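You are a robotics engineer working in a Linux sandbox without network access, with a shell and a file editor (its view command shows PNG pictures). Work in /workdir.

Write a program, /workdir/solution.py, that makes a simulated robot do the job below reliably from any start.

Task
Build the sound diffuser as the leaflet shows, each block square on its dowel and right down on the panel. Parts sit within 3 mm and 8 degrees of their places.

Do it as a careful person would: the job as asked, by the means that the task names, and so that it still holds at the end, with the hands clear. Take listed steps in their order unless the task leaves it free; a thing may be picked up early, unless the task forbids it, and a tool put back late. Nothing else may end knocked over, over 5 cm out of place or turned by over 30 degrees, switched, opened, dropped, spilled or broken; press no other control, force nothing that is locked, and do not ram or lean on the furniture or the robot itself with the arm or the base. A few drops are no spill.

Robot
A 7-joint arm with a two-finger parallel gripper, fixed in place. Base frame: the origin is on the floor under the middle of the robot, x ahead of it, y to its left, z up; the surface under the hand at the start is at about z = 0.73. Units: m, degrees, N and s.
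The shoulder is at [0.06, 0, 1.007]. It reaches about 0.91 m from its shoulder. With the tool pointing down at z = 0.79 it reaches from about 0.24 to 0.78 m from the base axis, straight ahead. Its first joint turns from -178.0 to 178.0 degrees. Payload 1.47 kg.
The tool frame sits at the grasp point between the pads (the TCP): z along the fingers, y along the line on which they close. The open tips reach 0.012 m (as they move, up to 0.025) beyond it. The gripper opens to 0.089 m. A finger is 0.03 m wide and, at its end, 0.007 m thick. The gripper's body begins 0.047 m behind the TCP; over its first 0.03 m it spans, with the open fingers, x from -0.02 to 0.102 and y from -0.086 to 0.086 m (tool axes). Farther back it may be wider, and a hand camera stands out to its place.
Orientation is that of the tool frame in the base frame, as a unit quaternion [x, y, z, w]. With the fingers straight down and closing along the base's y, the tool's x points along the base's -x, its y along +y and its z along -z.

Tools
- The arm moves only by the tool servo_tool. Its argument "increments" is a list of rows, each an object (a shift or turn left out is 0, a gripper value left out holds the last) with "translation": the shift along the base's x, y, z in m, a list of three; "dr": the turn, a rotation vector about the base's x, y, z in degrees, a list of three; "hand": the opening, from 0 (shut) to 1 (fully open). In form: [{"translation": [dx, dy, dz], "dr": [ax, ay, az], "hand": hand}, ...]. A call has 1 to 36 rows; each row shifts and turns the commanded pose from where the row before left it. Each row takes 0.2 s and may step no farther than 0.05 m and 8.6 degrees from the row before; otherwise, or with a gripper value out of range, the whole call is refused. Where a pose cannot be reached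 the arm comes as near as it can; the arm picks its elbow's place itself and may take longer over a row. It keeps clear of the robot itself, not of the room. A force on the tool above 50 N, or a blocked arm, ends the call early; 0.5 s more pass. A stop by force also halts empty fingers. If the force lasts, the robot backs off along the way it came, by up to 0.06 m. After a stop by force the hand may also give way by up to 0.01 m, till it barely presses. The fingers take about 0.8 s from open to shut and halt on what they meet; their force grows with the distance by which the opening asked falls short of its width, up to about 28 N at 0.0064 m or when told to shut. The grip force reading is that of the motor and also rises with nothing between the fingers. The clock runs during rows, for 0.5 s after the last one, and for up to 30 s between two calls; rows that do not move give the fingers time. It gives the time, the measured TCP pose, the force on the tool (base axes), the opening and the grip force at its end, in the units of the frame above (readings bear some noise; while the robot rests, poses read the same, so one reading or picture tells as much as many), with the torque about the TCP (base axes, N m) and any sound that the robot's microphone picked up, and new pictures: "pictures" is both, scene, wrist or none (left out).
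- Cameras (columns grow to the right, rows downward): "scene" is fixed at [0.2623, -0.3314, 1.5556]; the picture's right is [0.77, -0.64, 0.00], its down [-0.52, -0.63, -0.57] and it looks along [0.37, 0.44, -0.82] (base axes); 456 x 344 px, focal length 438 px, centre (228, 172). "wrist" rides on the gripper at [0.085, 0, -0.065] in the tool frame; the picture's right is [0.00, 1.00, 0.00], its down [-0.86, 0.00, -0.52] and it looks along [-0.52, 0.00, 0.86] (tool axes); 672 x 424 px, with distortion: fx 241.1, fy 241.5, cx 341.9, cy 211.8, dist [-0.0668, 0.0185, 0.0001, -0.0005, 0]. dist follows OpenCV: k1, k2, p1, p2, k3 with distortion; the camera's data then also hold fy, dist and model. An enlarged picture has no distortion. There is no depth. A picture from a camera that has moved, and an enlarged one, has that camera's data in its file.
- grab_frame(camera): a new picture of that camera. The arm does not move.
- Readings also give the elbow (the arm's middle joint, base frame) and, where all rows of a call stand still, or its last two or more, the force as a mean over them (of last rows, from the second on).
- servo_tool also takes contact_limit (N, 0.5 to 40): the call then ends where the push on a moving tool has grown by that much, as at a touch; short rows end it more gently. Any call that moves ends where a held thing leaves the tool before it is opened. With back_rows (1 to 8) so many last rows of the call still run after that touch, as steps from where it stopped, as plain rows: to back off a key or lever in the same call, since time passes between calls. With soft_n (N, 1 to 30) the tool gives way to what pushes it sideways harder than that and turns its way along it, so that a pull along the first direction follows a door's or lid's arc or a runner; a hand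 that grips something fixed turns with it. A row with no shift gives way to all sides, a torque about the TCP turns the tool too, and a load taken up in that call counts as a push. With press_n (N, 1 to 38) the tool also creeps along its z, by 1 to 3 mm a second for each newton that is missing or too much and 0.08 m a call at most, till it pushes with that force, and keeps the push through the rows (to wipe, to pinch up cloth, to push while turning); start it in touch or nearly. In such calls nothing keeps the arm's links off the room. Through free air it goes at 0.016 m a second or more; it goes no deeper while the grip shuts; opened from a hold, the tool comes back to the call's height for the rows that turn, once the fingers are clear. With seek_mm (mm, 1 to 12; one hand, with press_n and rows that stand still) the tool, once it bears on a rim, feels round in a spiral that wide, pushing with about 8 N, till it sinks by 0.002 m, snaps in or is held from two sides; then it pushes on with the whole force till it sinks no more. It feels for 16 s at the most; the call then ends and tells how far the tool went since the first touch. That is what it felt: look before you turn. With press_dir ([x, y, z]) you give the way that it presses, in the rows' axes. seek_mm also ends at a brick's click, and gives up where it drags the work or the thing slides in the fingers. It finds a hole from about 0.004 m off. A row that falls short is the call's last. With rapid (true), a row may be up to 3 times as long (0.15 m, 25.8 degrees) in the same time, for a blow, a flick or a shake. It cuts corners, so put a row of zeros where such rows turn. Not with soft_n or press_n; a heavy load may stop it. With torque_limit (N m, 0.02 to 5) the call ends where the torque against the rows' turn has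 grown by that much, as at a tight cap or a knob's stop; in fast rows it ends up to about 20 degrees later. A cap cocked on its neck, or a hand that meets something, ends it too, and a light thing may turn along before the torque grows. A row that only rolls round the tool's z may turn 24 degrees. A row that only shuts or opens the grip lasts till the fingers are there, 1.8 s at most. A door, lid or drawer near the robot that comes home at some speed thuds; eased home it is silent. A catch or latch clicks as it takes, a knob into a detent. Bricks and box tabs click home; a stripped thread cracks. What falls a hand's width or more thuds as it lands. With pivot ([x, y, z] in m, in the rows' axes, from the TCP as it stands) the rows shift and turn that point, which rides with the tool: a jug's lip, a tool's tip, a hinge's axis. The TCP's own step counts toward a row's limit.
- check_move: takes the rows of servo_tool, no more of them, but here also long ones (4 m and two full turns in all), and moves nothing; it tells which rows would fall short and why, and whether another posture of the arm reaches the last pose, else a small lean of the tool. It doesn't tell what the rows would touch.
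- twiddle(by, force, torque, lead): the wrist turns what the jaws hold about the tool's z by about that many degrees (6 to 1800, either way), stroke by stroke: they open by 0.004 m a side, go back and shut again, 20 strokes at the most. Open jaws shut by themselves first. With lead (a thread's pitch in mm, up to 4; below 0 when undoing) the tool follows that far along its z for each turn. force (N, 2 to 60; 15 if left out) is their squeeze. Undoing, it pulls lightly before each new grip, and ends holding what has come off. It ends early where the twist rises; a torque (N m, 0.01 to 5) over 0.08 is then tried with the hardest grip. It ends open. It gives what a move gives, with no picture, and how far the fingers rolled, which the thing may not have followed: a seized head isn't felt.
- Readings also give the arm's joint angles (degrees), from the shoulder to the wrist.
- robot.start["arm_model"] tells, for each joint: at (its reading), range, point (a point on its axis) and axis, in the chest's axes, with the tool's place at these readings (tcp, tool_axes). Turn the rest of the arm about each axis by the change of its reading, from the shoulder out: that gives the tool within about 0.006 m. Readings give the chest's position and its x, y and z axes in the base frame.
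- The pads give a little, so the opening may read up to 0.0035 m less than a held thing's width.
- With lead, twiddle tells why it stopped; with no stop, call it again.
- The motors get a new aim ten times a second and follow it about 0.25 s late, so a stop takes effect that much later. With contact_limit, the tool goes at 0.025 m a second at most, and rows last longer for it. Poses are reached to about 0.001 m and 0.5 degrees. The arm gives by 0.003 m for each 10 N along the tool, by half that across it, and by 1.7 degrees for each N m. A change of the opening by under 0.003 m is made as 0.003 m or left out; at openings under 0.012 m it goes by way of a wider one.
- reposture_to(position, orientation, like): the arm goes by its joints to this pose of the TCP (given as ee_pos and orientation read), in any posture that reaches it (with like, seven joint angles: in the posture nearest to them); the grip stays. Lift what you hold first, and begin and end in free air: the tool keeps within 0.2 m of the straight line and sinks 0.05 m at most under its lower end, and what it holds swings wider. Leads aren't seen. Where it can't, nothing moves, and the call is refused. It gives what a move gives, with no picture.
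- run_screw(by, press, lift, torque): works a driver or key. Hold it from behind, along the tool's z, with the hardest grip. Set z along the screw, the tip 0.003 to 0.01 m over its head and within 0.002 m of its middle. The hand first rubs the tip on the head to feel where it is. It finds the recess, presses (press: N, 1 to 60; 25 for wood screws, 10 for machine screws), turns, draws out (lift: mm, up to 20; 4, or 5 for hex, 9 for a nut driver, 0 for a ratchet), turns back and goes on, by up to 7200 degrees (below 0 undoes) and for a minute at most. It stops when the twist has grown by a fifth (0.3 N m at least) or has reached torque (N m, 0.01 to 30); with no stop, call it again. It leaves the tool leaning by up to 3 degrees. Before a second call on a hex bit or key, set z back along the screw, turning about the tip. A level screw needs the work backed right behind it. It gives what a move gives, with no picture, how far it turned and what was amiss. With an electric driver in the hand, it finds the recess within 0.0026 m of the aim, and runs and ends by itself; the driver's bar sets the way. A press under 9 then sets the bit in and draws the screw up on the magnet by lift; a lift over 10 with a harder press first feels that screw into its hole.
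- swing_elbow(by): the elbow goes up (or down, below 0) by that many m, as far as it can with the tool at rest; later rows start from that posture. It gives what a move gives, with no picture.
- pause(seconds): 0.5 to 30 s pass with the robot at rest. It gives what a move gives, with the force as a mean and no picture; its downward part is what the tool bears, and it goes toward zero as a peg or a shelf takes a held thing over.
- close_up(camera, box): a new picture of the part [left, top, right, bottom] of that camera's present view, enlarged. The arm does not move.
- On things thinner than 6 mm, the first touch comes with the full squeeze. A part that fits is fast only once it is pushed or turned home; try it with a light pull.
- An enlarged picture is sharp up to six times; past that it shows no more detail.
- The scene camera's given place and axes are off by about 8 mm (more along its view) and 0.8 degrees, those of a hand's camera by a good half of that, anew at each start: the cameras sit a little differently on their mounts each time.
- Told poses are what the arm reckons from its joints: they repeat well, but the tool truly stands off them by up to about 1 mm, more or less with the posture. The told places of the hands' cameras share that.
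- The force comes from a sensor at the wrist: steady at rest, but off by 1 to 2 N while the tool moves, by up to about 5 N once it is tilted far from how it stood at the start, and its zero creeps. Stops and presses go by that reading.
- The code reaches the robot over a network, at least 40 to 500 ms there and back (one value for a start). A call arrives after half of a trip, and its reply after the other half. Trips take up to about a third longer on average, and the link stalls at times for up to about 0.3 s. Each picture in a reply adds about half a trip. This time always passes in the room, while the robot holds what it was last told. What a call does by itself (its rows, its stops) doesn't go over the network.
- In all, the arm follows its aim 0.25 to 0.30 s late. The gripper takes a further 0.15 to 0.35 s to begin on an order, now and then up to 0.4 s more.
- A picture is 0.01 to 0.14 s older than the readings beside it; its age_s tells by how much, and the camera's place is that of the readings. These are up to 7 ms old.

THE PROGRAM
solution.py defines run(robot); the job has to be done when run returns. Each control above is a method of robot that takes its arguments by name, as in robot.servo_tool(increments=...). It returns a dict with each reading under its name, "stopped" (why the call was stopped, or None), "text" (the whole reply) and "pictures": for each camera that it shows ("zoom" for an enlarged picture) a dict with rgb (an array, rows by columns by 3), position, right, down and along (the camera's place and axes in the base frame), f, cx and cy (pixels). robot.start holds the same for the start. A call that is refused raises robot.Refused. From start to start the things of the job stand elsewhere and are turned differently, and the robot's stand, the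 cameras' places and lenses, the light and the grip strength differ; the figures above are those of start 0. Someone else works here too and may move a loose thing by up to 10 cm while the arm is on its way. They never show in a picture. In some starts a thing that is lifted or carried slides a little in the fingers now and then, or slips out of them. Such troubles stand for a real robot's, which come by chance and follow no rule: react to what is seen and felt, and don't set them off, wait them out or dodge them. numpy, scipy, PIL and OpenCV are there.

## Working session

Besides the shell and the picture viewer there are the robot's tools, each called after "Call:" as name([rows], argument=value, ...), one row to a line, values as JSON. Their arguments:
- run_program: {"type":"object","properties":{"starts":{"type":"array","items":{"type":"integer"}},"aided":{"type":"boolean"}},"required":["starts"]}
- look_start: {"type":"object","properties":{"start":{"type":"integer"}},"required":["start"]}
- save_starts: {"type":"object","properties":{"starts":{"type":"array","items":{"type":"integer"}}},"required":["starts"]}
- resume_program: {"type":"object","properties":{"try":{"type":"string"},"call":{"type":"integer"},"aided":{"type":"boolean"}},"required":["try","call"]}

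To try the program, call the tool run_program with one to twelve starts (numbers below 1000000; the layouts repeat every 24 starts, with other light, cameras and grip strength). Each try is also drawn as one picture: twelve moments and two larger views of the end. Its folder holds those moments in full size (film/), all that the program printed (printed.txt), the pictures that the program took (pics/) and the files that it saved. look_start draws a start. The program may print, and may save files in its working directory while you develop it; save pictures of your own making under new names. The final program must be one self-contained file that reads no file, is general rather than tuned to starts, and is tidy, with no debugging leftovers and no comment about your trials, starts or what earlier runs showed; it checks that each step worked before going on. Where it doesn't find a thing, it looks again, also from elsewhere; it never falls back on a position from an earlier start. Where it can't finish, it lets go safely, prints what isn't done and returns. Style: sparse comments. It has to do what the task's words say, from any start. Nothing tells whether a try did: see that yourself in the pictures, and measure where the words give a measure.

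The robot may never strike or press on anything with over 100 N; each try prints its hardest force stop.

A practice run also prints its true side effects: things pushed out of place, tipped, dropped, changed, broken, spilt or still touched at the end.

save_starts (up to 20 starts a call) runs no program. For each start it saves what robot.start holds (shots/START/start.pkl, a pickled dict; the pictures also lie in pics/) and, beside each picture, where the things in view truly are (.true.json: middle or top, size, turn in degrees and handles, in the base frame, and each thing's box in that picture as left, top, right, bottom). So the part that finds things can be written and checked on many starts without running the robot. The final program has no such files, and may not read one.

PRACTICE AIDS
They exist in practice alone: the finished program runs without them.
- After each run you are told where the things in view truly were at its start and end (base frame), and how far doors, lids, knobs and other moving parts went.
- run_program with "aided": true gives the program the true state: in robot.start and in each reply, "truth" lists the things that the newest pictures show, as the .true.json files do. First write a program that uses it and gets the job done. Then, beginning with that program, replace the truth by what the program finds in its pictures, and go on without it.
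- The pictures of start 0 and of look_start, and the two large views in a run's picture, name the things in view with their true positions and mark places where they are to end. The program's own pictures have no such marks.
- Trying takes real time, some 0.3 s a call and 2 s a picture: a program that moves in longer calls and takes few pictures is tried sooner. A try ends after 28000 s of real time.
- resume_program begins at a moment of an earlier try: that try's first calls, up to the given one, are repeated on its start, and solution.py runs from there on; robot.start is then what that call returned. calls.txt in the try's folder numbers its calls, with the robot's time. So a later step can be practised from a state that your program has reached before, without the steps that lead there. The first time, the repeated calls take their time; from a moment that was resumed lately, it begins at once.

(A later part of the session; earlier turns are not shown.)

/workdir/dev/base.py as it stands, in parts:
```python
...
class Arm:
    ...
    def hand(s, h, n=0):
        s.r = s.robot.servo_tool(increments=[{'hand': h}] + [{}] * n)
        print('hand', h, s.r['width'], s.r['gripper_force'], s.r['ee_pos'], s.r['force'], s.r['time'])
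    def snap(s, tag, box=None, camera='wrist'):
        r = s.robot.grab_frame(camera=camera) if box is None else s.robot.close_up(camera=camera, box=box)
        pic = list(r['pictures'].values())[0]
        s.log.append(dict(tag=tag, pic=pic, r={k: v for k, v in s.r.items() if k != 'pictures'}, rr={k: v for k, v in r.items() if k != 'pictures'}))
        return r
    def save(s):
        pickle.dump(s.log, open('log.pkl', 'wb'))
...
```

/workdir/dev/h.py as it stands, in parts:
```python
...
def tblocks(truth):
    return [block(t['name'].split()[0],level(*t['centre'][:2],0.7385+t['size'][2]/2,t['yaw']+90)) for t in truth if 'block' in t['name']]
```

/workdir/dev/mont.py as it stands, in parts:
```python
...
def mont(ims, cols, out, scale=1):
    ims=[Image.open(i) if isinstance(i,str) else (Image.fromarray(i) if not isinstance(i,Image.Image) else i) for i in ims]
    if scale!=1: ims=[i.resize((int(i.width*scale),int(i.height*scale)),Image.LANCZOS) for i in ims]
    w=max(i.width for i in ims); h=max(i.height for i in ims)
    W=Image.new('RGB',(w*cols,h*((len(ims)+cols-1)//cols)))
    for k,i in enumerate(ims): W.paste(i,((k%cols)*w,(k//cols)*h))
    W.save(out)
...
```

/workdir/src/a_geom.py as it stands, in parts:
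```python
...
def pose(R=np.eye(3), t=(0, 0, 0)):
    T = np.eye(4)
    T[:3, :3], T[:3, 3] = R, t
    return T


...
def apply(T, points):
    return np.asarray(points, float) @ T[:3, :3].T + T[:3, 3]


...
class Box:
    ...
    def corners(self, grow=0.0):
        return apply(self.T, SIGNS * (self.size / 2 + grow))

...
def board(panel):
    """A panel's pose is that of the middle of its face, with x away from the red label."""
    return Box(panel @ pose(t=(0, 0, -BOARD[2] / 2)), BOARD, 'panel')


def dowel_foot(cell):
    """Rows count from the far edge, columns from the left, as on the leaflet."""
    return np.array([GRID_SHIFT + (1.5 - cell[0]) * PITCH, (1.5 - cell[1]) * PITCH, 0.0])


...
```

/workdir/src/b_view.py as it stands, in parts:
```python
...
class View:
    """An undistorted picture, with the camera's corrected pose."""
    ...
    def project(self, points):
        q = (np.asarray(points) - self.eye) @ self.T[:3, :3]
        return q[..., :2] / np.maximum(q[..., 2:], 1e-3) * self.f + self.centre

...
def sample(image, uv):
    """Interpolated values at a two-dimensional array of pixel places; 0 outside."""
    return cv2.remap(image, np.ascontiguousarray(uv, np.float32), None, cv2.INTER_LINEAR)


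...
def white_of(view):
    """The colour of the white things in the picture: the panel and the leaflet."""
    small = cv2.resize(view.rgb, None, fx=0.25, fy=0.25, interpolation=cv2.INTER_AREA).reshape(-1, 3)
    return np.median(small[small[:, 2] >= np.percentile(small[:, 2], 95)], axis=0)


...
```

```bash
cd /workdir && cat src/b_view.py && cat dev/base.py dev/h.py dev/t1.py dev/mont.py && cat solution.py | tail -60
```

```text
# ---------------------------------------------------------------- pictures and edge fitting

def told_pose(picture):
    axes = np.array([picture['right'], picture['down'], picture['along']]).T
    return pose(Rotation.from_matrix(axes).as_matrix(), picture['position'])


class View:
    """An undistorted picture, with the camera's corrected pose."""

    def __init__(self, picture, correction=np.eye(4)):
        self.rgb = picture['rgb'].astype(np.float32)
        self.shape = self.rgb.shape[:2]
        self.f = picture['f']
        self.centre = np.array([picture['cx'], picture['cy']]) - 0.5
        self.told = told_pose(picture)
        self.T = self.told @ correction

    @property
    def eye(self):
        return self.T[:3, 3]

    def project(self, points):
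        q = (np.asarray(points) - self.eye) @ self.T[:3, :3]
        return q[..., :2] / np.maximum(q[..., 2:], 1e-3) * self.f + self.centre

    def on_plane(self, uv, z):
        q = (np.asarray(uv, float) - self.centre) / self.f
        rays = np.concatenate([q, np.ones_like(q[..., :1])], -1) @ self.T[:3, :3].T
        return self.eye + rays * (z - self.eye[2]) / np.minimum(rays[..., 2:], -1e-3)

    def contains(self, uv, margin=0):
        return ((uv >= margin) & (uv <= np.array(self.shape[::-1]) - 1 - margin)).all(-1)


def sample(image, uv):
    """Interpolated values at a two-dimensional array of pixel places; 0 outside."""
    return cv2.remap(image, np.ascontiguousarray(uv, np.float32), None, cv2.INTER_LINEAR)


def box_edges(box, eye, radius, spacing, creases=False):
    """Points on the outline of a rounded box, in its frame, with the way along the edge and the way outward."""
    o = apply(inv(box.T), eye)
    half = box.size / 2 - radius
    found = []
    for k, si, sj in itertools.product(range(3), (-1, 1), (-1, 1)):
        i, j = (k + 1) % 3, (k + 2) % 3
        faces = int(si * o[i] > box.size[i] / 2) + int(sj * o[j] > box.size[j] / 2)
        if faces == 0 or faces == 2 and not creases:
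            continue
        n = max(3, int(box.size[k] / spacing))
        p, along, out = np.zeros((3, n, 3))
        p[:, i], p[:, j], p[:, k] = si * half[i], sj * half[j], np.linspace(-1, 1, n) * (half[k] - 0.003)
        along[:, k], out[:, i], out[:, j] = 1, si, sj
        if faces == 1:
            across = unit(np.cross(along, p - o))
            out = across * np.sign((across * out).sum(1, keepdims=True))
        found.append((p + radius * unit(out), along, unit(out), np.full(n, faces == 2)))
    return [np.concatenate(part) for part in zip(*found)]


def panel_edges(panel, view, label):
    """Points on the rim of the panel's face and of its label; outward leads from white to dark."""
    p, along, out, _ = box_edges(board(panel), view.eye, 0.0, 0.005, creases=True)
    p = p - UP * (BOARD[2] / 2 + BOARD_BEVEL)
    rim = (p[:, 2] > -0.003) & (along[:, 2] == 0)
    # A narrow strip of a side face cannot be told from the rim.
    top, foot = view.project(apply(panel, p)), view.project(apply(panel, p - UP * BOARD[2]))
    way = unit(view.project(apply(panel, p + along * 1e-3)) - top)
    side = np.abs((foot - top)[:, 0] * way[:, 1] - (foot - top)[:, 1] * way[:, 0])
    facing = ((apply(inv(panel), view.eye) - p) * np.sign(p) * (along == 0))[:, :2].sum(1) > 0
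    rim &= ~(facing & (side > 0.6) & (side < 5))
    parts = [(p[rim], along[rim], out[rim], np.where(facing, 1.2, 0.6)[rim])]
    near, far, half = STRIP
    sides = (((near, -half), (near, half), (1, 0)), ((far, -half), (far, half), (-1, 0)))
    for a, b, way in sides if label else ():
        p = np.linspace(np.r_[a, 0], np.r_[b, 0], 40)[1:-1]
        parts.append((p, np.tile((0, 1, 0), (len(p), 1)), np.tile(np.r_[way, 0], (len(p), 1)), np.full(len(p), 0.9)))
    return [np.concatenate(part) for part in zip(*parts)]


STEP = 0.5  # px between the samples of a profile


def profiles(view, image, T, p, along, out, reach):
    """The image across each edge point, running outward; also the points' pixels and normals."""
    uv = view.project(apply(T, p))
    tangent = unit(view.project(apply(T, p + along * 1e-4)) - uv)
    normal = np.c_[tangent[:, 1], -tangent[:, 0]]
    normal *= np.sign(((view.project(apply(T, p + out * 1e-4)) - uv) * normal).sum(1, keepdims=True))
    s = np.arange(-round((reach + 3) / STEP), round((reach + 3) / STEP) + 1) * STEP
    line = uv[:, None] + normal[:, None] * s[:, None]
    values = np.mean([sample(image, line + tangent[:, None] * k) for k in (-3, -1.5, 0, 1.5, 3)], 0)
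    return values, s, uv, normal, view.contains(line[:, 0], 3) & view.contains(line[:, -1], 3)


def slope(values, sigma=1.0):
    """Change per pixel along each profile."""
    x = np.arange(-6, 7) * STEP
    kernel = x * np.exp(-x ** 2 / (2 * sigma ** 2))
    return cv2.filter2D(values, -1, (kernel / (kernel @ x))[None], borderType=cv2.BORDER_REPLICATE)


def peaks(response, s, reach):
    """Place and height of each row's best peak within reach."""
    inner = response[:, 1:-1]
    top = (inner >= response[:, :-2]) & (inner > response[:, 2:]) & (np.abs(s[1:-1]) <= reach)
    worth = np.where(top, inner * (1 - 0.4 * (s[1:-1] / reach) ** 2), 0)
    k = worth.argmax(1) + 1
    a, b, c = (response[np.arange(len(k)), k + d] for d in (-1, 0, 1))
    return s[k] + STEP * (a - c) / np.minimum(2 * (a - 2 * b + c), -1e-9), np.where(worth.max(1) > 0, b, 0)


def solve_pose(view, T, p, pixel, normal, noise, prior, sigma):
    """Robust fit of a pose to edge points. Returns it, its information matrix and the misses in pixels."""
    for _ in range(8):
        to_camera = inv(view.T) @ T
        q = apply(to_camera, p)
        miss = ((q[:, :2] / q[:, 2:] * view.f + view.centre - pixel) * normal).sum(1)
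        g = np.c_[normal, -(normal * q[:, :2]).sum(1) / q[:, 2]] * view.f / q[:, 2:] @ to_camera[:3, :3]
        J = np.c_[g, np.cross(p, g)]
        scale = max(0.4, 2 * np.median(np.abs(miss))) if len(p) else 1
        w = 1 / noise ** 2 / (1 + (miss / scale) ** 2)
        info = J.T @ (J * w[:, None])
        off = untwist(inv(prior) @ T)
        T = T @ twist(-np.linalg.solve(info + np.diag(sigma ** -2.0), J.T @ (w * miss) + off / sigma ** 2))
    return T, info, miss


def visible(view, points, boxes, grow=0.002):
    seen = np.ones(len(points), bool)
    for box in boxes:
        seen &= ~box.hides(view.eye, points, grow)
    return seen


def fit_panel(view, prior, sigma, in_front=(), slack=0.004):
    """Returns the panel's pose, its information matrix, and the share of the edges in sight that agree."""
    image = (view.rgb[..., 1:].mean(2) / 255) ** 1.8
    T, info, share = prior, np.zeros((6, 6)), 0.0
    first = slack * view.f / np.linalg.norm(prior[:3, 3] - view.eye)
    for reach in np.geomspace(max(first, 2.5), 2.5, 4):
        p, along, out, noise = panel_edges(T, view, label=reach < 6)
        values, s, uv, normal, ok = profiles(view, image, T, p, along, out, reach)
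        ok &= visible(view, apply(T, p), in_front)
        offset, height = peaks(-slope(values), s, reach)
        good = ok & (height > 0.06 * values.max(1)) & (values.max(1) > 0.45 * np.percentile(values.max(1), 80))
        if good.sum() < 15:
            return prior, np.zeros((6, 6)), 0.0
        pixel = uv + normal * offset[:, None]
        T, info, miss = solve_pose(view, T, p[good], pixel[good], normal[good], noise[good], prior, sigma)
        share = (np.abs(miss) < 0.8).sum() / max(ok.sum(), 40)
    fit_panel.last = (pixel[good], miss, p[good], out[good], normal[good])
    return T, info, share


def white_of(view):
    """The colour of the white things in the picture: the panel and the leaflet."""
    small = cv2.resize(view.rgb, None, fx=0.25, fy=0.25, interpolation=cv2.INTER_AREA).reshape(-1, 3)
    return np.median(small[small[:, 2] >= np.percentile(small[:, 2], 95)], axis=0)


def find_panel(view, z, near=None):
    """Matches the panel's white margin and red label to the picture. Returns the pose and a match from 0 to 1."""
    cell, pad = 0.003, 58
    x, y, radius = (0.62, 0.1, 0.55) if near is None else (*near[:2, 3], 0.03)
    span = np.arange(-int(radius / cell) - pad, int(radius / cell) + pad + 1) * cell
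    xs, ys = np.meshgrid(x + span, y + span, indexing='ij')
    image = cv2.GaussianBlur(view.rgb / white_of(view).astype(np.float32), (0, 0), 1)
    r, g, b = np.moveaxis(sample(image, view.project(np.dstack([xs, ys, np.full_like(xs, z)]))), 2, 0)
    maps = np.dstack([np.clip((b - 0.35) / 0.3, 0, 1), np.clip((r - 2 * g + b) / (r + 0.05) * 3 - 0.3, 0, 1)])
    grid = np.stack(np.meshgrid(*[np.arange(-pad, pad + 1) * cell] * 2, indexing='ij'), -1)
    best = (0.0, None)
    for yaw in np.arange(-180, 180, 3) if near is None else yaw_of(near) + np.arange(-3, 4, 1.5):
        u, v = np.moveaxis(grid @ turn('z', yaw)[:2, :2], 2, 0)
        outside = np.maximum(np.abs(u) - BOARD[0] / 2, np.abs(v) - BOARD[1] / 2)
        margin = (outside < 0) & (outside > -0.015) & (u > STRIP[1])
        around = (outside > 0) & (outside < 0.015)
        label = (u > STRIP[0]) & (u < STRIP[1]) & (np.abs(v) < STRIP[2])
        template = np.dstack([0.7 * (margin / margin.sum() - around / around.sum()), 0.3 * label / label.sum()])
        _, match, _, (j, i) = cv2.minMaxLoc(cv2.matchTemplate(maps, template.astype(np.float32), cv2.TM_CCORR))
        if best[1] is None or match > best[0]:
            best = match, level(xs[i + pad, 0], ys[0, j + pad], z, yaw)
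    return best[1], best[0]


def sight_panel(view, near):
    """Fits the panel where its pose is known only to a centimetre or two."""
    guess = max((find_panel(view, near[2, 3] + dz, near) for dz in (0, -0.007, 0.007, -0.014, 0.014)), key=lambda g: g[1])
    return fit_panel(view, guess[0], spread(20, 2), slack=0.005)


def calibrate(sightings, panel):
    """The camera's correction and the panel's pose, from (told camera pose, panel as seen, information)."""
    weights = [np.linalg.inv(np.linalg.cholesky(np.linalg.inv(info + np.diag(spread(20, 2) ** -2.0))
                                                + np.diag(spread(0.4, 0.1) ** 2))) for _, _, info in sightings]

    def misses(x):
        back = inv(panel @ twist(x[6:]))
        seen = [w @ untwist(back @ told @ twist(x[:6]) @ T) for (told, T, _), w in zip(sightings, weights)]
        return np.concatenate(seen + [x[:6] / spread(np.array([5, 5, 10]), 0.5),
                                      x[6:] / spread(np.array([30, 30, 10]), np.array([0.2, 0.2, 10]))])

    x = least_squares(misses, np.zeros(12), x_scale=1e-3, loss='soft_l1', f_scale=2).x
    calibrate.last = [untwist(inv(panel @ twist(x[6:])) @ told @ twist(x[:6]) @ T) for told, T, w in sightings]
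    return twist(x[:6]), panel @ twist(x[6:])

import numpy as np, pickle, cv2, sys
from scipy.spatial.transform import Rotation as Rot

def tool_rot(yaw, lean):
    a = np.radians(lean)
    m = np.array([[np.cos(a), 0, np.sin(a)], [0, -1, 0], [np.sin(a), 0, -np.cos(a)]])
    return Rot.from_euler('z', yaw, degrees=True).as_matrix() @ m

class Arm:
    def __init__(s, robot):
        s.robot = robot; s.r = robot.start; s.log = []; s.cp = s.p; s.cR = s.R
    @property
    def p(s): return np.array(s.r['ee_pos'])
    @property
    def R(s): return Rot.from_quat(s.r['orientation']).as_matrix()
    def go(s, p, R=None, step=0.04, hand=None, still=0, **kw):
        R = s.cR if R is None else R
        d = np.array(p) - s.cp
        rv = Rot.from_matrix(R @ s.cR.T).as_rotvec(degrees=True)
        n = max(1, int(np.ceil(max(np.linalg.norm(d) / step, np.linalg.norm(rv) / 7))))
        row = {'translation': (d / n).tolist(), 'dr': (rv / n).tolist()}
        if hand is not None: row['hand'] = hand
        s.r = s.robot.servo_tool(increments=[row] * n + [{}] * still, **kw)
        s.cp, s.cR = np.array(p, float), R
        e = Rot.from_matrix(R @ s.R.T).as_rotvec(degrees=True)
        print('go', np.round(p, 4), 'err', np.round((s.p - p) * 1000, 1), np.round(e, 1), 'J4,6', s.r['joint angles'][3::2], 'F', s.r['force'], 'w', s.r['width'], s.r['stopped'], 't', s.r['time'], kw or '')
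        if s.r['stopped']: s.cp = s.p
        return s.r
    def hand(s, h, n=0):
        s.r = s.robot.servo_tool(increments=[{'hand': h}] + [{}] * n)
        print('hand', h, s.r['width'], s.r['gripper_force'], s.r['ee_pos'], s.r['force'], s.r['time'])
    def snap(s, tag, box=None, camera='wrist'):
        r = s.robot.grab_frame(camera=camera) if box is None else s.robot.close_up(camera=camera, box=box)
        pic = list(r['pictures'].values())[0]
        s.log.append(dict(tag=tag, pic=pic, r={k: v for k, v in s.r.items() if k != 'pictures'}, rr={k: v for k, v in r.items() if k != 'pictures'}))
        return r
    def save(s):
        pickle.dump(s.log, open('log.pkl', 'wb'))
def reach(p, R):
    v = np.array(p) - 0.247 * R[:, 2] - [0.06, 0, 1.007]
    h = v @ R[:, 2]
    return np.hypot(np.linalg.norm(v - h * R[:, 2]) - 0.076, h)
import sys, glob, pickle, time
sys.path.insert(0,'/workdir/dev'); from mont import mont
for f in sorted(glob.glob('/workdir/src/*.py')): exec(compile(open(f).read(),f,'exec'))
np.set_printoptions(suppress=True, linewidth=200, precision=2)
def mmdeg(x): return np.r_[x[:3]*1e3, x[3:]/DEG]
def tpanel(truth):
    P=[t for t in truth if 'panel' in t['name']][0]
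    return level(*P['centre'][:2],0.7605,P['yaw']+90)
def tblocks(truth):
    return [block(t['name'].split()[0],level(*t['centre'][:2],0.7385+t['size'][2]/2,t['yaw']+90)) for t in truth if 'block' in t['name']]
exec(open('dev/h.py').read())
st=[]
for d in sorted(glob.glob('runs/008*')):
    L=pickle.load(open(d+'/log.pkl','rb')); P=tpanel(L[0]['rr']['truth'])
    P0,m=find_panel(View(L[0]['pic']),0.76)
    X=np.eye(4); P2=P0; S=[]; sh=[]
    for l in L:
        if l['tag'] not in ('survey','cal'): continue
        v=View(l['pic'],X); T,info,share=sight_panel(v,P2); sh.append(share)
        if share>.7: S.append((v.told,inv(v.T)@T,info)); X,P2=calibrate(S,P0)
    r=np.array([mmdeg(q) for q in calibrate.last])
    print(d[-7:],len(S),'X',mmdeg(untwist(X)),'P',mmdeg(untwist(inv(P)@P2)),'sd',r.std(0),round(min(sh),2))
    if d[-2:]=='t3': print(r)
    pickle.dump((X,P2),open(d+'/X.pkl','wb'))
    for l in L:
        if l['tag']!='cal': continue
        v=View(l['pic'],X); T,_,_=fit_panel(v,P2,spread(20,3)); px,miss,p,out,nr=fit_panel.last
        e=apply(inv(T),v.eye); lab=abs(p[:,2])<1e-9
        for k,m in enumerate((lab&(out[:,0]>.5),lab&(out[:,0]<-.5))):
            if m.sum()>10: st.append((k,(p[m,0].mean()-e[0])/e[2],-np.median(miss[m])*np.sign(out[m,0].mean())*e[2]/v.f*1e3))
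    a,b=[l for l in L if l['tag'] in('z1','z3')]; 
    va,vb=View(a['pic'],X),View(b['pic'],X); g=np.stack(np.meshgrid(np.arange(672.),np.arange(float(vb.shape[0]))),-1)
    w=sample(va.rgb[...,1],va.project(vb.on_plane(g,.76))); M=np.eye(2,3,dtype=np.float32)
    cv2.findTransformECC(cv2.GaussianBlur(vb.rgb[...,1],(0,0),2),w,M,cv2.MOTION_TRANSLATION); print('   zoom shift',M[:,2],vb.f/va.f)
st=np.array(st)
for k in (0,1): q=st[st[:,0]==k]; print(np.polyfit(q[:,1],q[:,2],1),q[:,2].std())
import sys
from PIL import Image
def mont(ims, cols, out, scale=1):
    ims=[Image.open(i) if isinstance(i,str) else (Image.fromarray(i) if not isinstance(i,Image.Image) else i) for i in ims]
    if scale!=1: ims=[i.resize((int(i.width*scale),int(i.height*scale)),Image.LANCZOS) for i in ims]
    w=max(i.width for i in ims); h=max(i.height for i in ims)
    W=Image.new('RGB',(w*cols,h*((len(ims)+cols-1)//cols)))
    for k,i in enumerate(ims): W.paste(i,((k%cols)*w,(k//cols)*h))
    W.save(out)
if __name__=='__main__':
    mont(sys.argv[3:],int(sys.argv[1]),'/workdir/pics/a.png',float(sys.argv[2]))
class Arm:
    def __init__(s, robot):
        s.robot = robot; s.r = robot.start; s.log = []; s.cp = s.p; s.cR = s.R
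    @property
    def p(s): return np.array(s.r['ee_pos'])
    @property
    def R(s): return Rot.from_quat(s.r['orientation']).as_matrix()
    def go(s, p, R=None, step=0.04, hand=None, still=0, **kw):
        R = s.cR if R is None else R
        d = np.array(p) - s.cp
        rv = Rot.from_matrix(R @ s.cR.T).as_rotvec(degrees=True)
        n = max(1, int(np.ceil(max(np.linalg.norm(d) / step, np.linalg.norm(rv) / 7))))
        row = {'translation': (d / n).tolist(), 'dr': (rv / n).tolist()}
        if hand is not None: row['hand'] = hand
        s.r = s.robot.servo_tool(increments=[row] * n + [{}] * still, **kw)
        s.cp, s.cR = np.array(p, float), R
        e = Rot.from_matrix(R @ s.R.T).as_rotvec(degrees=True)
        print('go', np.round(p, 4), 'err', np.round((s.p - p) * 1000, 1), np.round(e, 1), 'J4,6', s.r['joint angles'][3::2], 'F', s.r['force'], 'w', s.r['width'], s.r['stopped'], 't', s.r['time'], kw or '')
        if s.r['stopped']: s.cp = s.p
        return s.r
    def hand(s, h, n=0):
        s.r = s.robot.servo_tool(increments=[{'hand': h}] + [{}] * n)
        print('hand', h, s.r['width'], s.r['gripper_force'], s.r['ee_pos'], s.r['force'], s.r['time'])
    def snap(s, tag, box=None, camera='wrist'):
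        r = s.robot.grab_frame(camera=camera) if box is None else s.robot.close_up(camera=camera, box=box)
        pic = list(r['pictures'].values())[0]
        s.log.append(dict(tag=tag, pic=pic, r={k: v for k, v in s.r.items() if k != 'pictures'}, rr={k: v for k, v in r.items() if k != 'pictures'}))
        return r
    def save(s):
        pickle.dump(s.log, open('log.pkl', 'wb'))
def reach(p, R):
    v = np.array(p) - 0.247 * R[:, 2] - [0.06, 0, 1.007]
    h = v @ R[:, 2]
    return np.hypot(np.linalg.norm(v - h * R[:, 2]) - 0.076, h)
def look_pose(target, yaw, lean, dist, v=-0.25):
    R = tool_rot(yaw, lean)
    al = R @ np.array([-0.518, 0, 0.855]); dn = R @ np.array([-0.855, 0, -0.518])
    d = al + v * dn; d /= np.linalg.norm(d)
    cam = np.array(target) - d * dist
    return cam - R @ np.array([0.085, 0, -0.065]), R
def run(robot):
    sys.stdout = open('out.txt', 'w')
    a = Arm(robot)
    P = np.array([t for t in robot.start['truth'] if 'panel' in t['name']][0]['centre'])
    R = tool_rot(0, 20)
    a.r = robot.reposture_to(position=[0.56, 0.08, 1.05], orientation=Rot.from_matrix(R).as_quat().tolist(), like=[8, 0, 0, 90, 0, 60, 0])
    a.cp, a.cR = np.array([0.56, 0.08, 1.05]), R
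    a.snap('survey', [0, 0, 672, 424])
    a.go(P + [0.0, -0.06, 0.24], tool_rot(0, 35))
    a.snap('leaf', [160, 0, 540, 240])
    for yaw, lean, d, dx, dy in [(0, 15, 0.33, 0, 0), (0, 15, 0.26, -0.02, 0.12), (0, 15, 0.22, 0, 0), (0, 15, 0.26, -0.02, -0.12), (50, 15, 0.25, 0, 0), (0, 0, 0.25, 0, 0), (-50, 15, 0.25, 0, 0), (0, 35, 0.26, 0.04, 0)]:
        p, R = look_pose(P, yaw, lean, d)
        a.go(p + [dx, dy, 0], R, still=1)
        q = (P + np.array([[x, y, 0] for x in (-.125, .125) for y in (-.115, .115)]) - a.cp) @ R - [0.086, 0, -0.066]
        q = q @ np.array([[0, 1, 0], [-0.855, 0, -0.518], [-0.518, 0, 0.855]]).T
        uv = q[:, :2] / q[:, 2:] * 241 + [342, 212]
        a.snap('cal', np.r_[np.maximum(uv.min(0), 0), np.minimum(uv.max(0), [672, 424])].astype(int).tolist())
        if dy: a.snap('side', [0, 0, 672, 424])
    a.snap('z1', [0, 0, 672, 424]); a.snap('z3', [230, 100, 460, 245]); a.snap('raw')
    a.save(); sys.stdout.close(); sys.stdout = sys.__stdout__
```

```bash
cd /workdir && cat > dev/v1.py <<'E'
exec(open('dev/h.py').read())
L=pickle.load(open('runs/008_start46/log.pkl','rb'))
ims=[l['pic']['rgb'] for l in L if l['tag'] in ('survey','leaf','side')]
mont(ims,2,'pics/a.png')
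L=pickle.load(open('runs/007_start0/log.pkl','rb'))
print([(l['tag'],l['pic']['rgb'].shape) for l in L])
mont([l['pic']['rgb'] for l in L][:6],2,'pics/b.png')
print(L[0]['rr'].keys()); 
L=pickle.load(open('runs/008_start46/log.pkl','rb'))
for t in L[0]['rr']['truth']: print(t)
print(L[1]['r'].keys()); print(L[1]['r']['text'])
E
python3 dev/v1.py; nproc; free -g
```

```text
[('survey', (424, 672, 3)), ('pre', (424, 672, 3)), ('hover', (424, 672, 3)), ('hoverz', (422, 672, 3)), ('post', (424, 672, 3)), ('pre', (424, 672, 3)), ('hover', (424, 672, 3)), ('hoverz', (422, 672, 3)), ('post', (424, 672, 3)), ('pre', (424, 672, 3)), ('hover', (424, 672, 3)), ('hoverz', (422, 672, 3)), ('post', (424, 672, 3)), ('pre', (424, 672, 3)), ('hover', (424, 672, 3)), ('hoverz', (422, 672, 3)), ('post', (424, 672, 3)), ('pre', (424, 672, 3)), ('hover', (424, 672, 3)), ('hoverz', (422, 672, 3)), ('post', (424, 672, 3)), ('pre', (424, 672, 3)), ('hover', (424, 672, 3)), ('hoverz', (422, 672, 3)), ('post', (424, 672, 3))]
dict_keys(['stopped', 'text', 'taken', 'truth'])
{'name': 'diffuser back panel', 'centre': [0.667, 0.023, 0.757], 'size': [0.2, 0.224, 0.037], 'yaw': -87.0, 'tilt': 0, 'foot_top_z': [0.739, 0.776]}
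{'name': 'teal wood block', 'centre': [0.759, -0.213, 0.771], 'size': [0.038, 0.038, 0.065], 'yaw': -99.0, 'tilt': 0, 'foot_top_z': [0.739, 0.804]}
{'name': 'brown wood block', 'centre': [0.755, -0.138, 0.781], 'size': [0.038, 0.038, 0.085], 'yaw': -92.0, 'tilt': 0, 'foot_top_z': [0.739, 0.824]}
{'name': 'orange wood block', 'centre': [0.682, -0.291, 0.761], 'size': [0.038, 0.038, 0.045], 'yaw': -85.0, 'tilt': 0, 'foot_top_z': [0.739, 0.784]}
{'name': 'brown wood block', 'centre': [0.675, -0.142, 0.781], 'size': [0.038, 0.038, 0.085], 'yaw': -78.0, 'tilt': 0, 'foot_top_z': [0.739, 0.824]}
{'name': 'brown wood block', 'centre': [0.765, 0.19, 0.781], 'size': [0.038, 0.038, 0.085], 'yaw': 93.0, 'tilt': 0, 'foot_top_z': [0.739, 0.824]}
{'name': 'cream wood block', 'centre': [0.602, -0.295, 0.751], 'size': [0.038, 0.038, 0.025], 'yaw': -89.0, 'tilt': 0, 'foot_top_z': [0.739, 0.764]}
{'name': 'teal wood block', 'centre': [0.679, -0.217, 0.771], 'size': [0.038, 0.038, 0.065], 'yaw': -82.0, 'tilt': 0, 'foot_top_z': [0.739, 0.804]}
{'name': 'orange wood block', 'centre': [0.595, -0.145, 0.761], 'size': [0.038, 0.038, 0.045], 'yaw': -75.0, 'tilt': 0, 'foot_top_z': [0.739, 0.784]}
{'name': 'orange wood block', 'centre': [0.58, 0.184, 0.761], 'size': [0.038, 0.038, 0.045], 'yaw': -93.0, 'tilt': 0, 'foot_top_z': [0.739, 0.784]}
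{'name': 'teal wood block', 'centre': [0.736, 0.267, 0.771], 'size': [0.038, 0.038, 0.065], 'yaw': -86.0, 'tilt': 0, 'foot_top_z': [0.739, 0.804]}
{'name': 'brown wood block', 'centre': [0.66, 0.188, 0.781], 'size': [0.038, 0.038, 0.085], 'yaw': -79.0, 'tilt': 0, 'foot_top_z': [0.739, 0.824]}
{'name': 'cream wood block', 'centre': [0.599, -0.22, 0.751], 'size': [0.038, 0.038, 0.025], 'yaw': -97.0, 'tilt': 0, 'foot_top_z': [0.739, 0.764]}
{'name': 'cream wood block', 'centre': [0.653, 0.338, 0.751], 'size': [0.038, 0.038, 0.025], 'yaw': -90.0, 'tilt': 0, 'foot_top_z': [0.739, 0.764]}
{'name': 'orange wood block', 'centre': [0.576, 0.259, 0.761], 'size': [0.038, 0.038, 0.045], 'yaw': -83.0, 'tilt': 0, 'foot_top_z': [0.739, 0.784]}
{'name': 'cream wood block', 'centre': [0.573, 0.334, 0.751], 'size': [0.038, 0.038, 0.025], 'yaw': -76.0, 'tilt': 0, 'foot_top_z': [0.739, 0.764]}
dict_keys(['stopped', 'text', 'time', 'ee_pos', 'orientation', 'force', 'wrist_torque', 'width', 'gripper_force', 'joint angles', 'elbow', "joints allow a turn about the tool's z of", 'chest position', 'chest axes', 'truth'])
time: 6.2
ee_pos: [0.6673, -0.0372, 0.9978]
orientation: [0.954, 0.003, 0.3, 0.0]
force: [0.3, 0.5, -0.2]
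wrist_torque: [-0.05, -0.01, -0.04]
width: 0.0889
gripper_force: 0.1
joint angles: [5.9, 5.8, -9.6, 119.7, 8.8, 19.9, -11.1]
elbow: [0.142, -0.0, 1.2929]
joints allow a turn about the tool's z of: [190.0, -170.0]
chest position: [0.0001, -0.0001, 1.0071]
chest axes: [[1.0, 0.0, -0.0001], [0.0, 1.0, 0.0], [0.0001, 0.0, 1.0]]
2
               total        used        free      shared  buff/cache   available
Mem:               3           0           3           0           0           3
Swap:              0           0           0
```

View /workdir/pics/a.png

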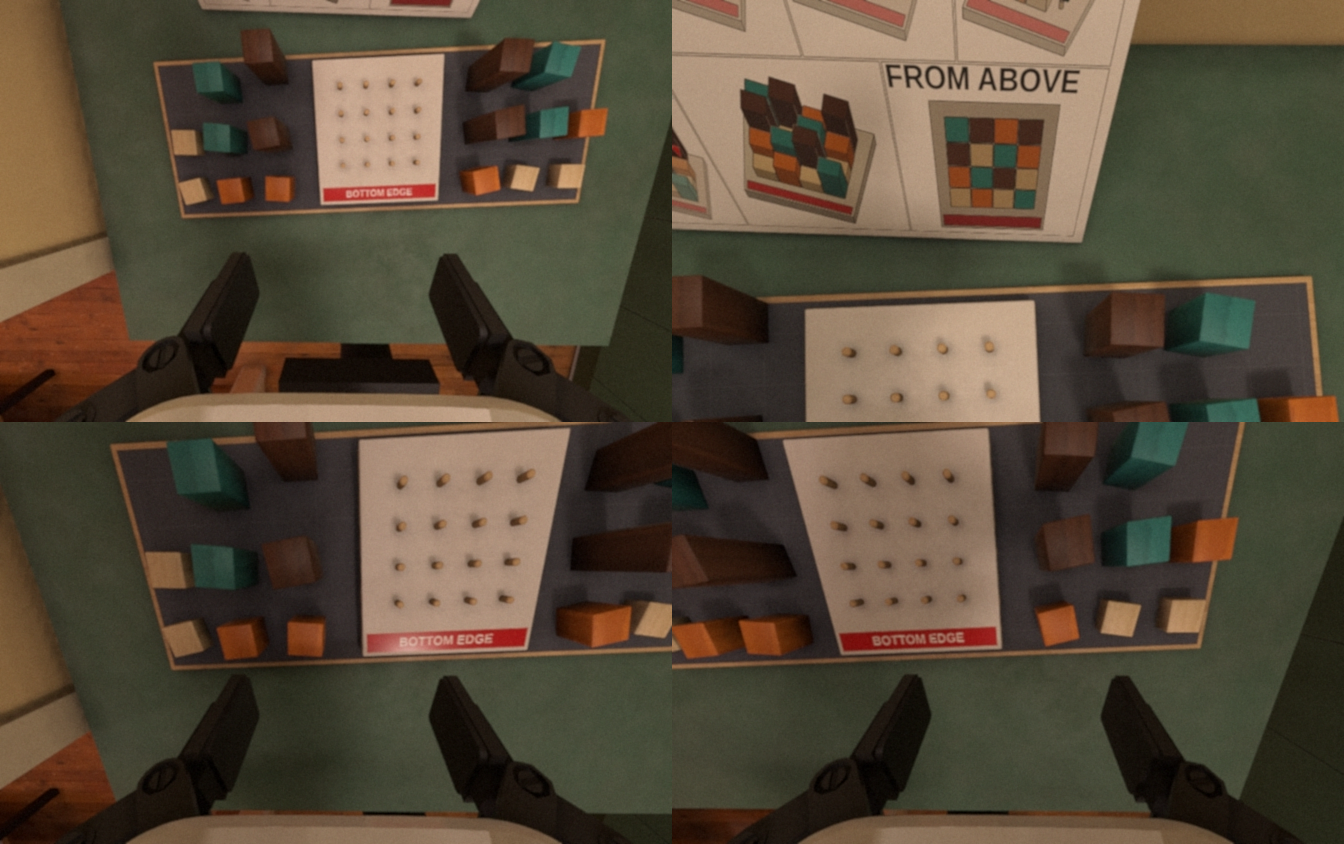

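View /workdir/pics/b.png

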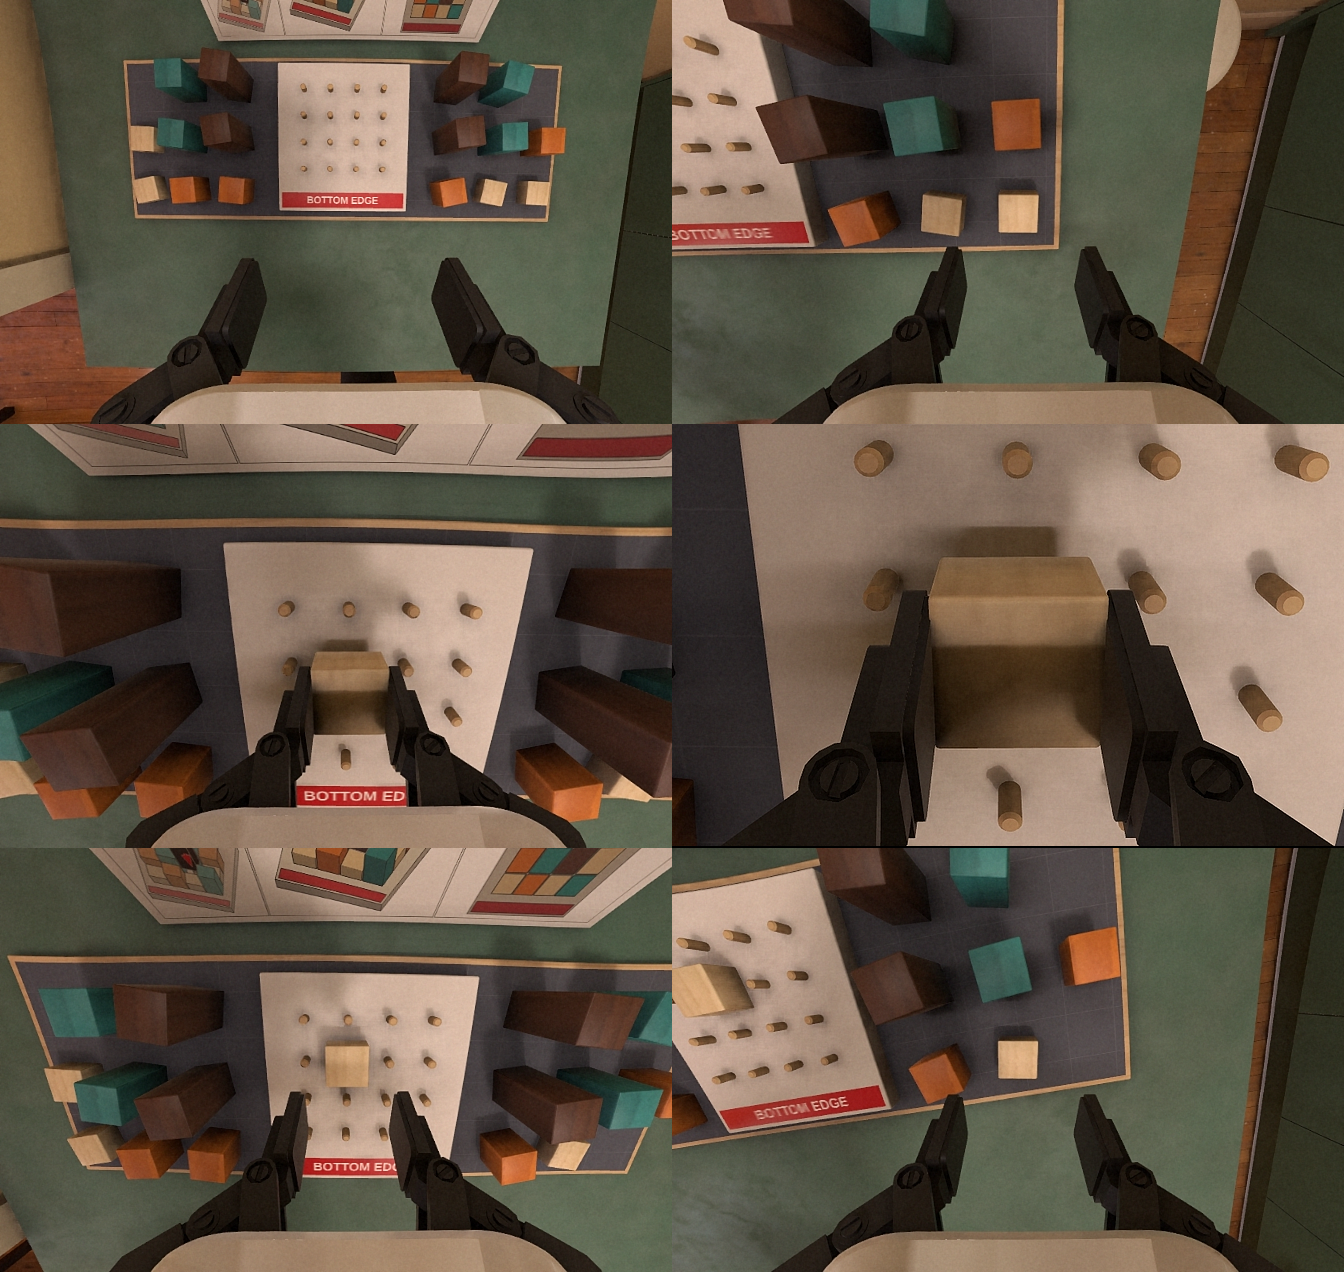

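```bash
cd /workdir && cat > dev/c1.py <<'E'
exec(open('dev/h.py').read())
import matplotlib
E
python3 dev/c1.py; cat > dev/c1.py <<'E'
exec(open('dev/h.py').read())
names=['cream','orange','teal','brown','mat','table','white','red','border','finger']
D={n:[] for n in names}
for d in sorted(glob.glob('runs/008*')):
    L=pickle.load(open(d+'/log.pkl','rb')); X,P=pickle.load(open(d+'/X.pkl','rb'))
    B={}
    for l in L:
        for b in tblocks(l['rr']['truth']): B[tuple(b.at.round(2))]=b
    B=list(B.values()); W0=white_of(View(L[0]['pic']))
    print(d,len(B),[white_of(View(l['pic'])).round().tolist() for l in L if l['tag'] in('survey','side','leaf')])
    for l in L:
        if l['tag'] not in ('survey','side','cal'): continue
        v=View(l['pic'],X); lab=np.full(v.shape,255,np.uint8)
        def fill(pts,k): cv2.fillConvexPoly(lab,cv2.convexHull(v.project(pts).round().astype(np.int32)),k)
        fill(apply(P,[[x,y,-.03] for x in(-.17,.14) for y in (-.42,.42)]),5)
        fill(apply(P,[[x,y,-.022] for x in(-.15,.15) for y in (-.40,.40)]),255)
        fill(apply(P,[[x,y,-.022] for x in(-.10,.10) for y in (-.34,.34)]),4)
        fill(board(P).corners(),255)
        fill(apply(P,[[x,y,0] for x in(-.08,.11) for y in (-.098,.098)]),6)
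        for c in itertools.product(range(4),range(4)): fill(Box(P@pose(t=dowel_foot(c)+UP*.0075),(.008,.008,.015)).corners(),8)
        fill(apply(P,[[x,y,0] for x in(-.106,-.085) for y in (-.094,-.065)]),7)
        for b in sorted(B,key=lambda b:-np.linalg.norm(b.at[:2]-v.eye[:2])): fill(b.corners(),names.index(b.name))
        if l['tag']!='cal': lab[250:]=255
        im=cv2.GaussianBlur(v.rgb,(0,0),1)/W0
        for k,n in enumerate(names):
            m=cv2.erode((lab==k).astype(np.uint8),np.ones((7,7),np.uint8))>0
            q=im[m]
            if len(q): D[n].append(q[np.random.randint(len(q),size=400)])
D={n:np.concatenate(q) for n,q in D.items() if q}
pickle.dump(D,open('dev/col.pkl','wb'))
cols=dict(cream=(255,230,150),orange=(255,130,0),teal=(0,200,200),brown=(160,80,50),mat=(120,120,255),table=(0,200,0),white=(255,255,255),red=(255,0,0),border=(255,0,255))
img=np.zeros((650,1300,3),np.uint8)
for n,q in D.items():
    if n=='border': continue
    q=np.log(q+0.03); a=q[:,0]-q[:,1]; b=q[:,1]-q[:,2]; l=q[:,1]
    print(n,'a',np.percentile(a,[1,5,50,95,99]),'b',np.percentile(b,[1,5,50,95,99]),'l',np.percentile(l,[1,5,50,95,99]))
    for x,y in ((a*250+250,500-b*400),(a*250+900,-l*200+50)):
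        img[np.clip(y,0,649).astype(int),np.clip(x,0,1299).astype(int)]=cols[n]
cv2.line(img,(250,0),(250,650),(80,80,80)); cv2.line(img,(0,500),(650,500),(80,80,80)); cv2.line(img,(900,0),(900,650),(80,80,80))
mont([img],1,'pics/a.png')
E
python3 dev/c1.py
```

```text
runs/008_start24 15 [[204.0, 184.0, 165.0], [204.0, 190.0, 166.0], [211.0, 192.0, 171.0], [158.0, 141.0, 121.0]]
runs/008_start25 15 [[204.0, 161.0, 136.0], [201.0, 163.0, 135.0], [210.0, 166.0, 140.0], [156.0, 119.0, 95.0]]
runs/008_start26 15 [[183.0, 166.0, 146.0], [183.0, 171.0, 150.0], [185.0, 169.0, 151.0], [152.0, 138.0, 117.0]]
runs/008_start28 15 [[208.0, 175.0, 152.0], [208.0, 181.0, 157.0], [193.0, 164.0, 143.0], [182.0, 153.0, 132.0]]
runs/008_start3 15 [[208.0, 188.0, 177.0], [196.0, 180.0, 166.0], [201.0, 182.0, 171.0], [181.0, 162.0, 149.0]]
runs/008_start36 15 [[190.0, 159.0, 138.0], [209.0, 179.0, 156.0], [188.0, 157.0, 137.0], [175.0, 146.0, 127.0]]
runs/008_start37 15 [[186.0, 156.0, 137.0], [174.0, 150.0, 129.0], [156.0, 131.0, 113.0], [143.0, 116.0, 96.0]]
runs/008_start46 15 [[199.0, 166.0, 142.0], [192.0, 163.0, 137.0], [174.0, 144.0, 124.0], [148.0, 121.0, 100.0]]
cream a [-0.31  0.06  0.12  0.23  0.46] b [0.01 0.14 0.21 0.29 0.65] l [-1.87 -1.61 -0.65  0.03  0.13]
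orange a [0.37 0.41 0.51 0.6  0.66] b [0.28 0.39 0.66 1.01 1.13] l [-2.31 -1.95 -0.96 -0.43 -0.33]
teal a [-0.81 -0.77 -0.61 -0.18 -0.07] b [-0.12 -0.1  -0.01  0.07  0.15] l [-2.26 -1.99 -1.29 -0.4  -0.27]
brown a [0.06 0.17 0.34 0.42 0.46] b [0.02 0.07 0.25 0.38 0.43] l [-2.63 -2.33 -1.72 -0.96 -0.8 ]
mat a [-0.47 -0.07 -0.04  0.01  0.03] b [-0.15 -0.14 -0.11 -0.07  0.02] l [-1.74 -1.58 -1.22 -0.91 -0.8 ]
table a [-0.29 -0.27 -0.21 -0.16 -0.14] b [0.07 0.08 0.12 0.17 0.21] l [-1.11 -1.01 -0.7  -0.46 -0.37]
white a [-0.03 -0.02  0.    0.04  0.05] b [-0.02 -0.01  0.01  0.05  0.06] l [-0.48 -0.41 -0.09  0.06  0.12]
red a [-0.2  -0.12  0.77  1.45  1.5 ] b [-0.14 -0.11 -0.06 -0.01  0.03] l [-1.79 -1.69 -0.88  0.39  0.49]Traceback (most recent call last):
  File "/workdir/dev/c1.py", line 2, in <module>
    import matplotlib
ModuleNotFoundError: No module named 'matplotlib'
```

View /workdir/pics/a.png

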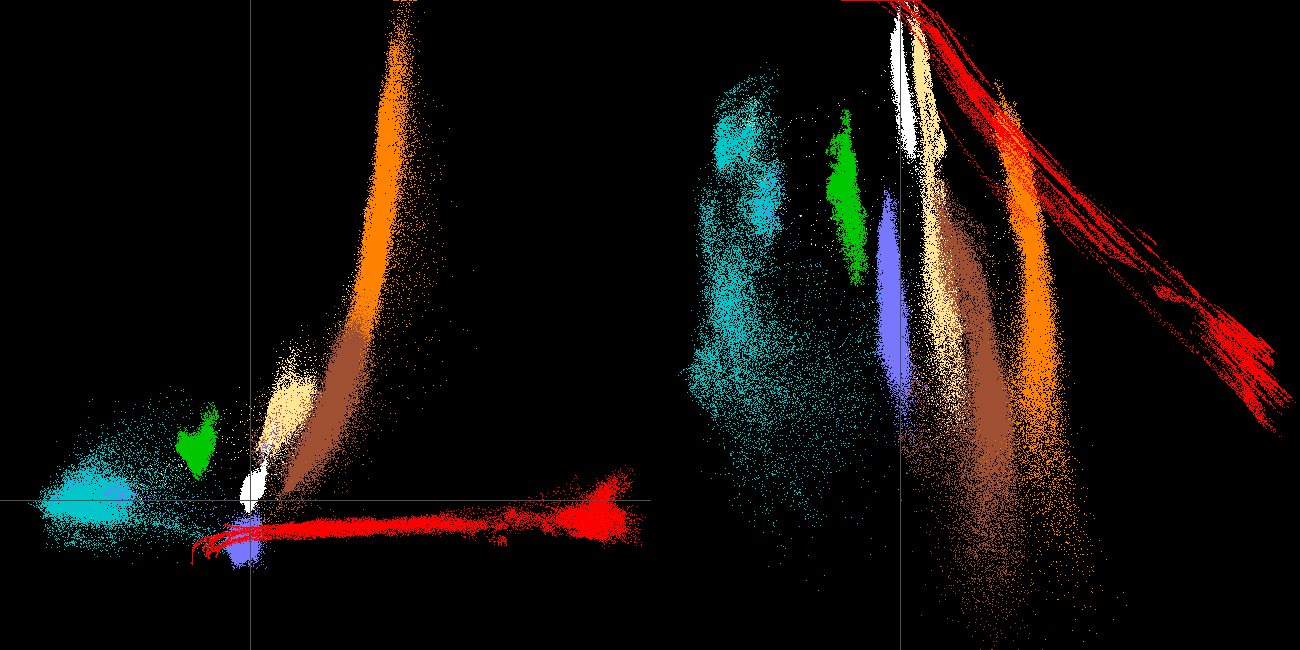

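```bash
cd /workdir && cat dev/base.py > solution.py && cat >> solution.py <<'E'
def run(robot):
    sys.stdout = open('out.txt', 'w')
    a = Arm(robot)
    S = robot.start['pictures']['scene']
    al, rt, dn, c = (np.array(S[k]) for k in ('along', 'right', 'down', 'position'))
    p = c + al * 0.62 + rt * 0.06
    def box():
        q = p - rt * 0.06 - c
        u = np.array([q @ rt, q @ dn]) / (q @ al) * S['f'] + [S['cx'], S['cy']]
        return np.r_[u - [110, 83], u + [110, 83]].astype(int).tolist()
    for tag, R, hands in (('face', np.array([-al, np.cross(rt, -al), rt]).T, (1, 0.68, 0.52, 0.427)), ('prof', np.array([-dn, np.cross(rt, -dn), rt]).T, (0.68, 0.427))):
        R = Rot.from_matrix(R).as_matrix()
        try:
            a.r = robot.reposture_to(position=p.tolist(), orientation=Rot.from_matrix(R).as_quat().tolist())
        except robot.Refused as e:
            print(e); continue
        for h in hands:
            a.hand(h, 3); a.snap(tag, box(), 'scene')
    a.save(); sys.stdout.close(); sys.stdout = sys.__stdout__
E
```

```text
(no output)
```

Call:
run_program(starts=[0], aided=true)

```text
start 0: the program ran to its end; ended at 21 s after 14 calls; force stops 0; side effects: none; picture: runs/009_start0/film.png
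truly, at the start (base frame, m): diffuser back panel middle [0.672, 0.081, 0.757], turned -90.0 degrees; teal wood block middle [0.75, -0.16, 0.771], turned -102.0 degrees; brown wood block middle [0.751, -0.085, 0.781], turned -95.0 degrees; orange wood block middle [0.67, -0.234, 0.761], turned -88.0 degrees; brown wood block middle [0.671, -0.084, 0.781], turned -81.0 degrees; brown wood block middle [0.753, 0.245, 0.781], turned -99.0 degrees; cream wood block middle [0.59, -0.233, 0.751], turned -92.0 degrees; teal wood block middle [0.67, -0.159, 0.771], turned -85.0 degrees; orange wood block middle [0.591, -0.083, 0.761], turned -78.0 degrees; orange wood block middle [0.593, 0.247, 0.761], turned -96.0 degrees; teal wood block middle [0.754, 0.32, 0.771], turned -89.0 degrees; brown wood block middle [0.673, 0.246, 0.781], turned -82.0 degrees; cream wood block middle [0.59, -0.158, 0.751], turned -100.0 degrees; cream wood block middle [0.675, 0.396, 0.751], turned -93.0 degrees; orange wood block middle [0.594, 0.322, 0.761], turned -86.0 degrees; cream wood block middle [0.595, 0.397, 0.751], turned -79.0 degrees
truly, at the end (base frame, m): diffuser back panel middle [0.672, 0.081, 0.757], turned -90.0 degrees; teal wood block middle [0.75, -0.16, 0.771], turned -102.0 degrees; brown wood block middle [0.751, -0.085, 0.781], turned -95.0 degrees; orange wood block middle [0.67, -0.234, 0.761], turned -88.0 degrees; brown wood block middle [0.671, -0.084, 0.781], turned -81.0 degrees; brown wood block middle [0.753, 0.245, 0.781], turned -99.0 degrees; cream wood block middle [0.59, -0.233, 0.751], turned -92.0 degrees; teal wood block middle [0.67, -0.159, 0.771], turned -85.0 degrees; orange wood block middle [0.591, -0.083, 0.761], turned -78.0 degrees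; orange wood block middle [0.593, 0.247, 0.761], turned -96.0 degrees; teal wood block middle [0.754, 0.32, 0.771], turned -89.0 degrees; brown wood block middle [0.673, 0.246, 0.781], turned -82.0 degrees; cream wood block middle [0.59, -0.158, 0.751], turned -100.0 degrees; cream wood block middle [0.675, 0.396, 0.751], turned -93.0 degrees; orange wood block middle [0.594, 0.322, 0.761], turned -86.0 degrees; cream wood block middle [0.595, 0.397, 0.751], turned -79.0 degrees
```

```bash
cd /workdir && cat runs/009_start0/out.txt; cat > dev/g1.py <<'E'
exec(open('dev/h.py').read())
L=pickle.load(open('runs/009_start0/log.pkl','rb')); ims=[]
for l in L:
    v=View(l['pic']); T=pose(Rotation.from_quat(l['r']['orientation']).as_matrix(),l['r']['ee_pos'])
    zs,ys=np.meshgrid(np.arange(-0.16,0.06,0.0005),np.arange(-0.12,0.12,0.0005),indexing='ij')
    p=np.dstack([0*ys,ys,zs]) if l['tag']=='face' else np.dstack([ys+0.04,0*ys,zs])
    im=(255*(sample(v.rgb,v.project(apply(T,p)))/255)**.6).astype(np.uint8)
    o=im.copy()
    for k in range(0,480,40): cv2.line(o,(k,0),(k,440),(255,255,0) if k==(240 if l['tag']=='face' else 160) else (0,255,255)); cv2.line(o,(0,k),(480,k),(255,255,0) if k==320 else (0,255,255))
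    ims.append(cv2.addWeighted(im,.7,o,.3,0))
mont(ims,3,'pics/a.png')
E
python3 dev/g1.py
```

```text
hand 1 0.0889 0.0 [0.5353, -0.0961, 1.0477] [3.6, 5.0, -1.9] 4.4
hand 0.68 0.0607 0.0 [0.5353, -0.0961, 1.0477] [3.4, 5.0, -2.0] 6.5
hand 0.52 0.046 0.1 [0.5353, -0.0961, 1.0477] [3.3, 5.0, -1.8] 8.7
hand 0.427 0.0381 0.1 [0.5353, -0.0961, 1.0477] [3.4, 5.1, -1.8] 10.6
hand 0.68 0.0607 0.1 [0.5347, -0.0962, 1.0478] [3.6, 5.1, -1.8] 18.3
hand 0.427 0.0381 0.1 [0.5347, -0.0962, 1.0478] [3.6, 5.2, -1.8] 20.4
```

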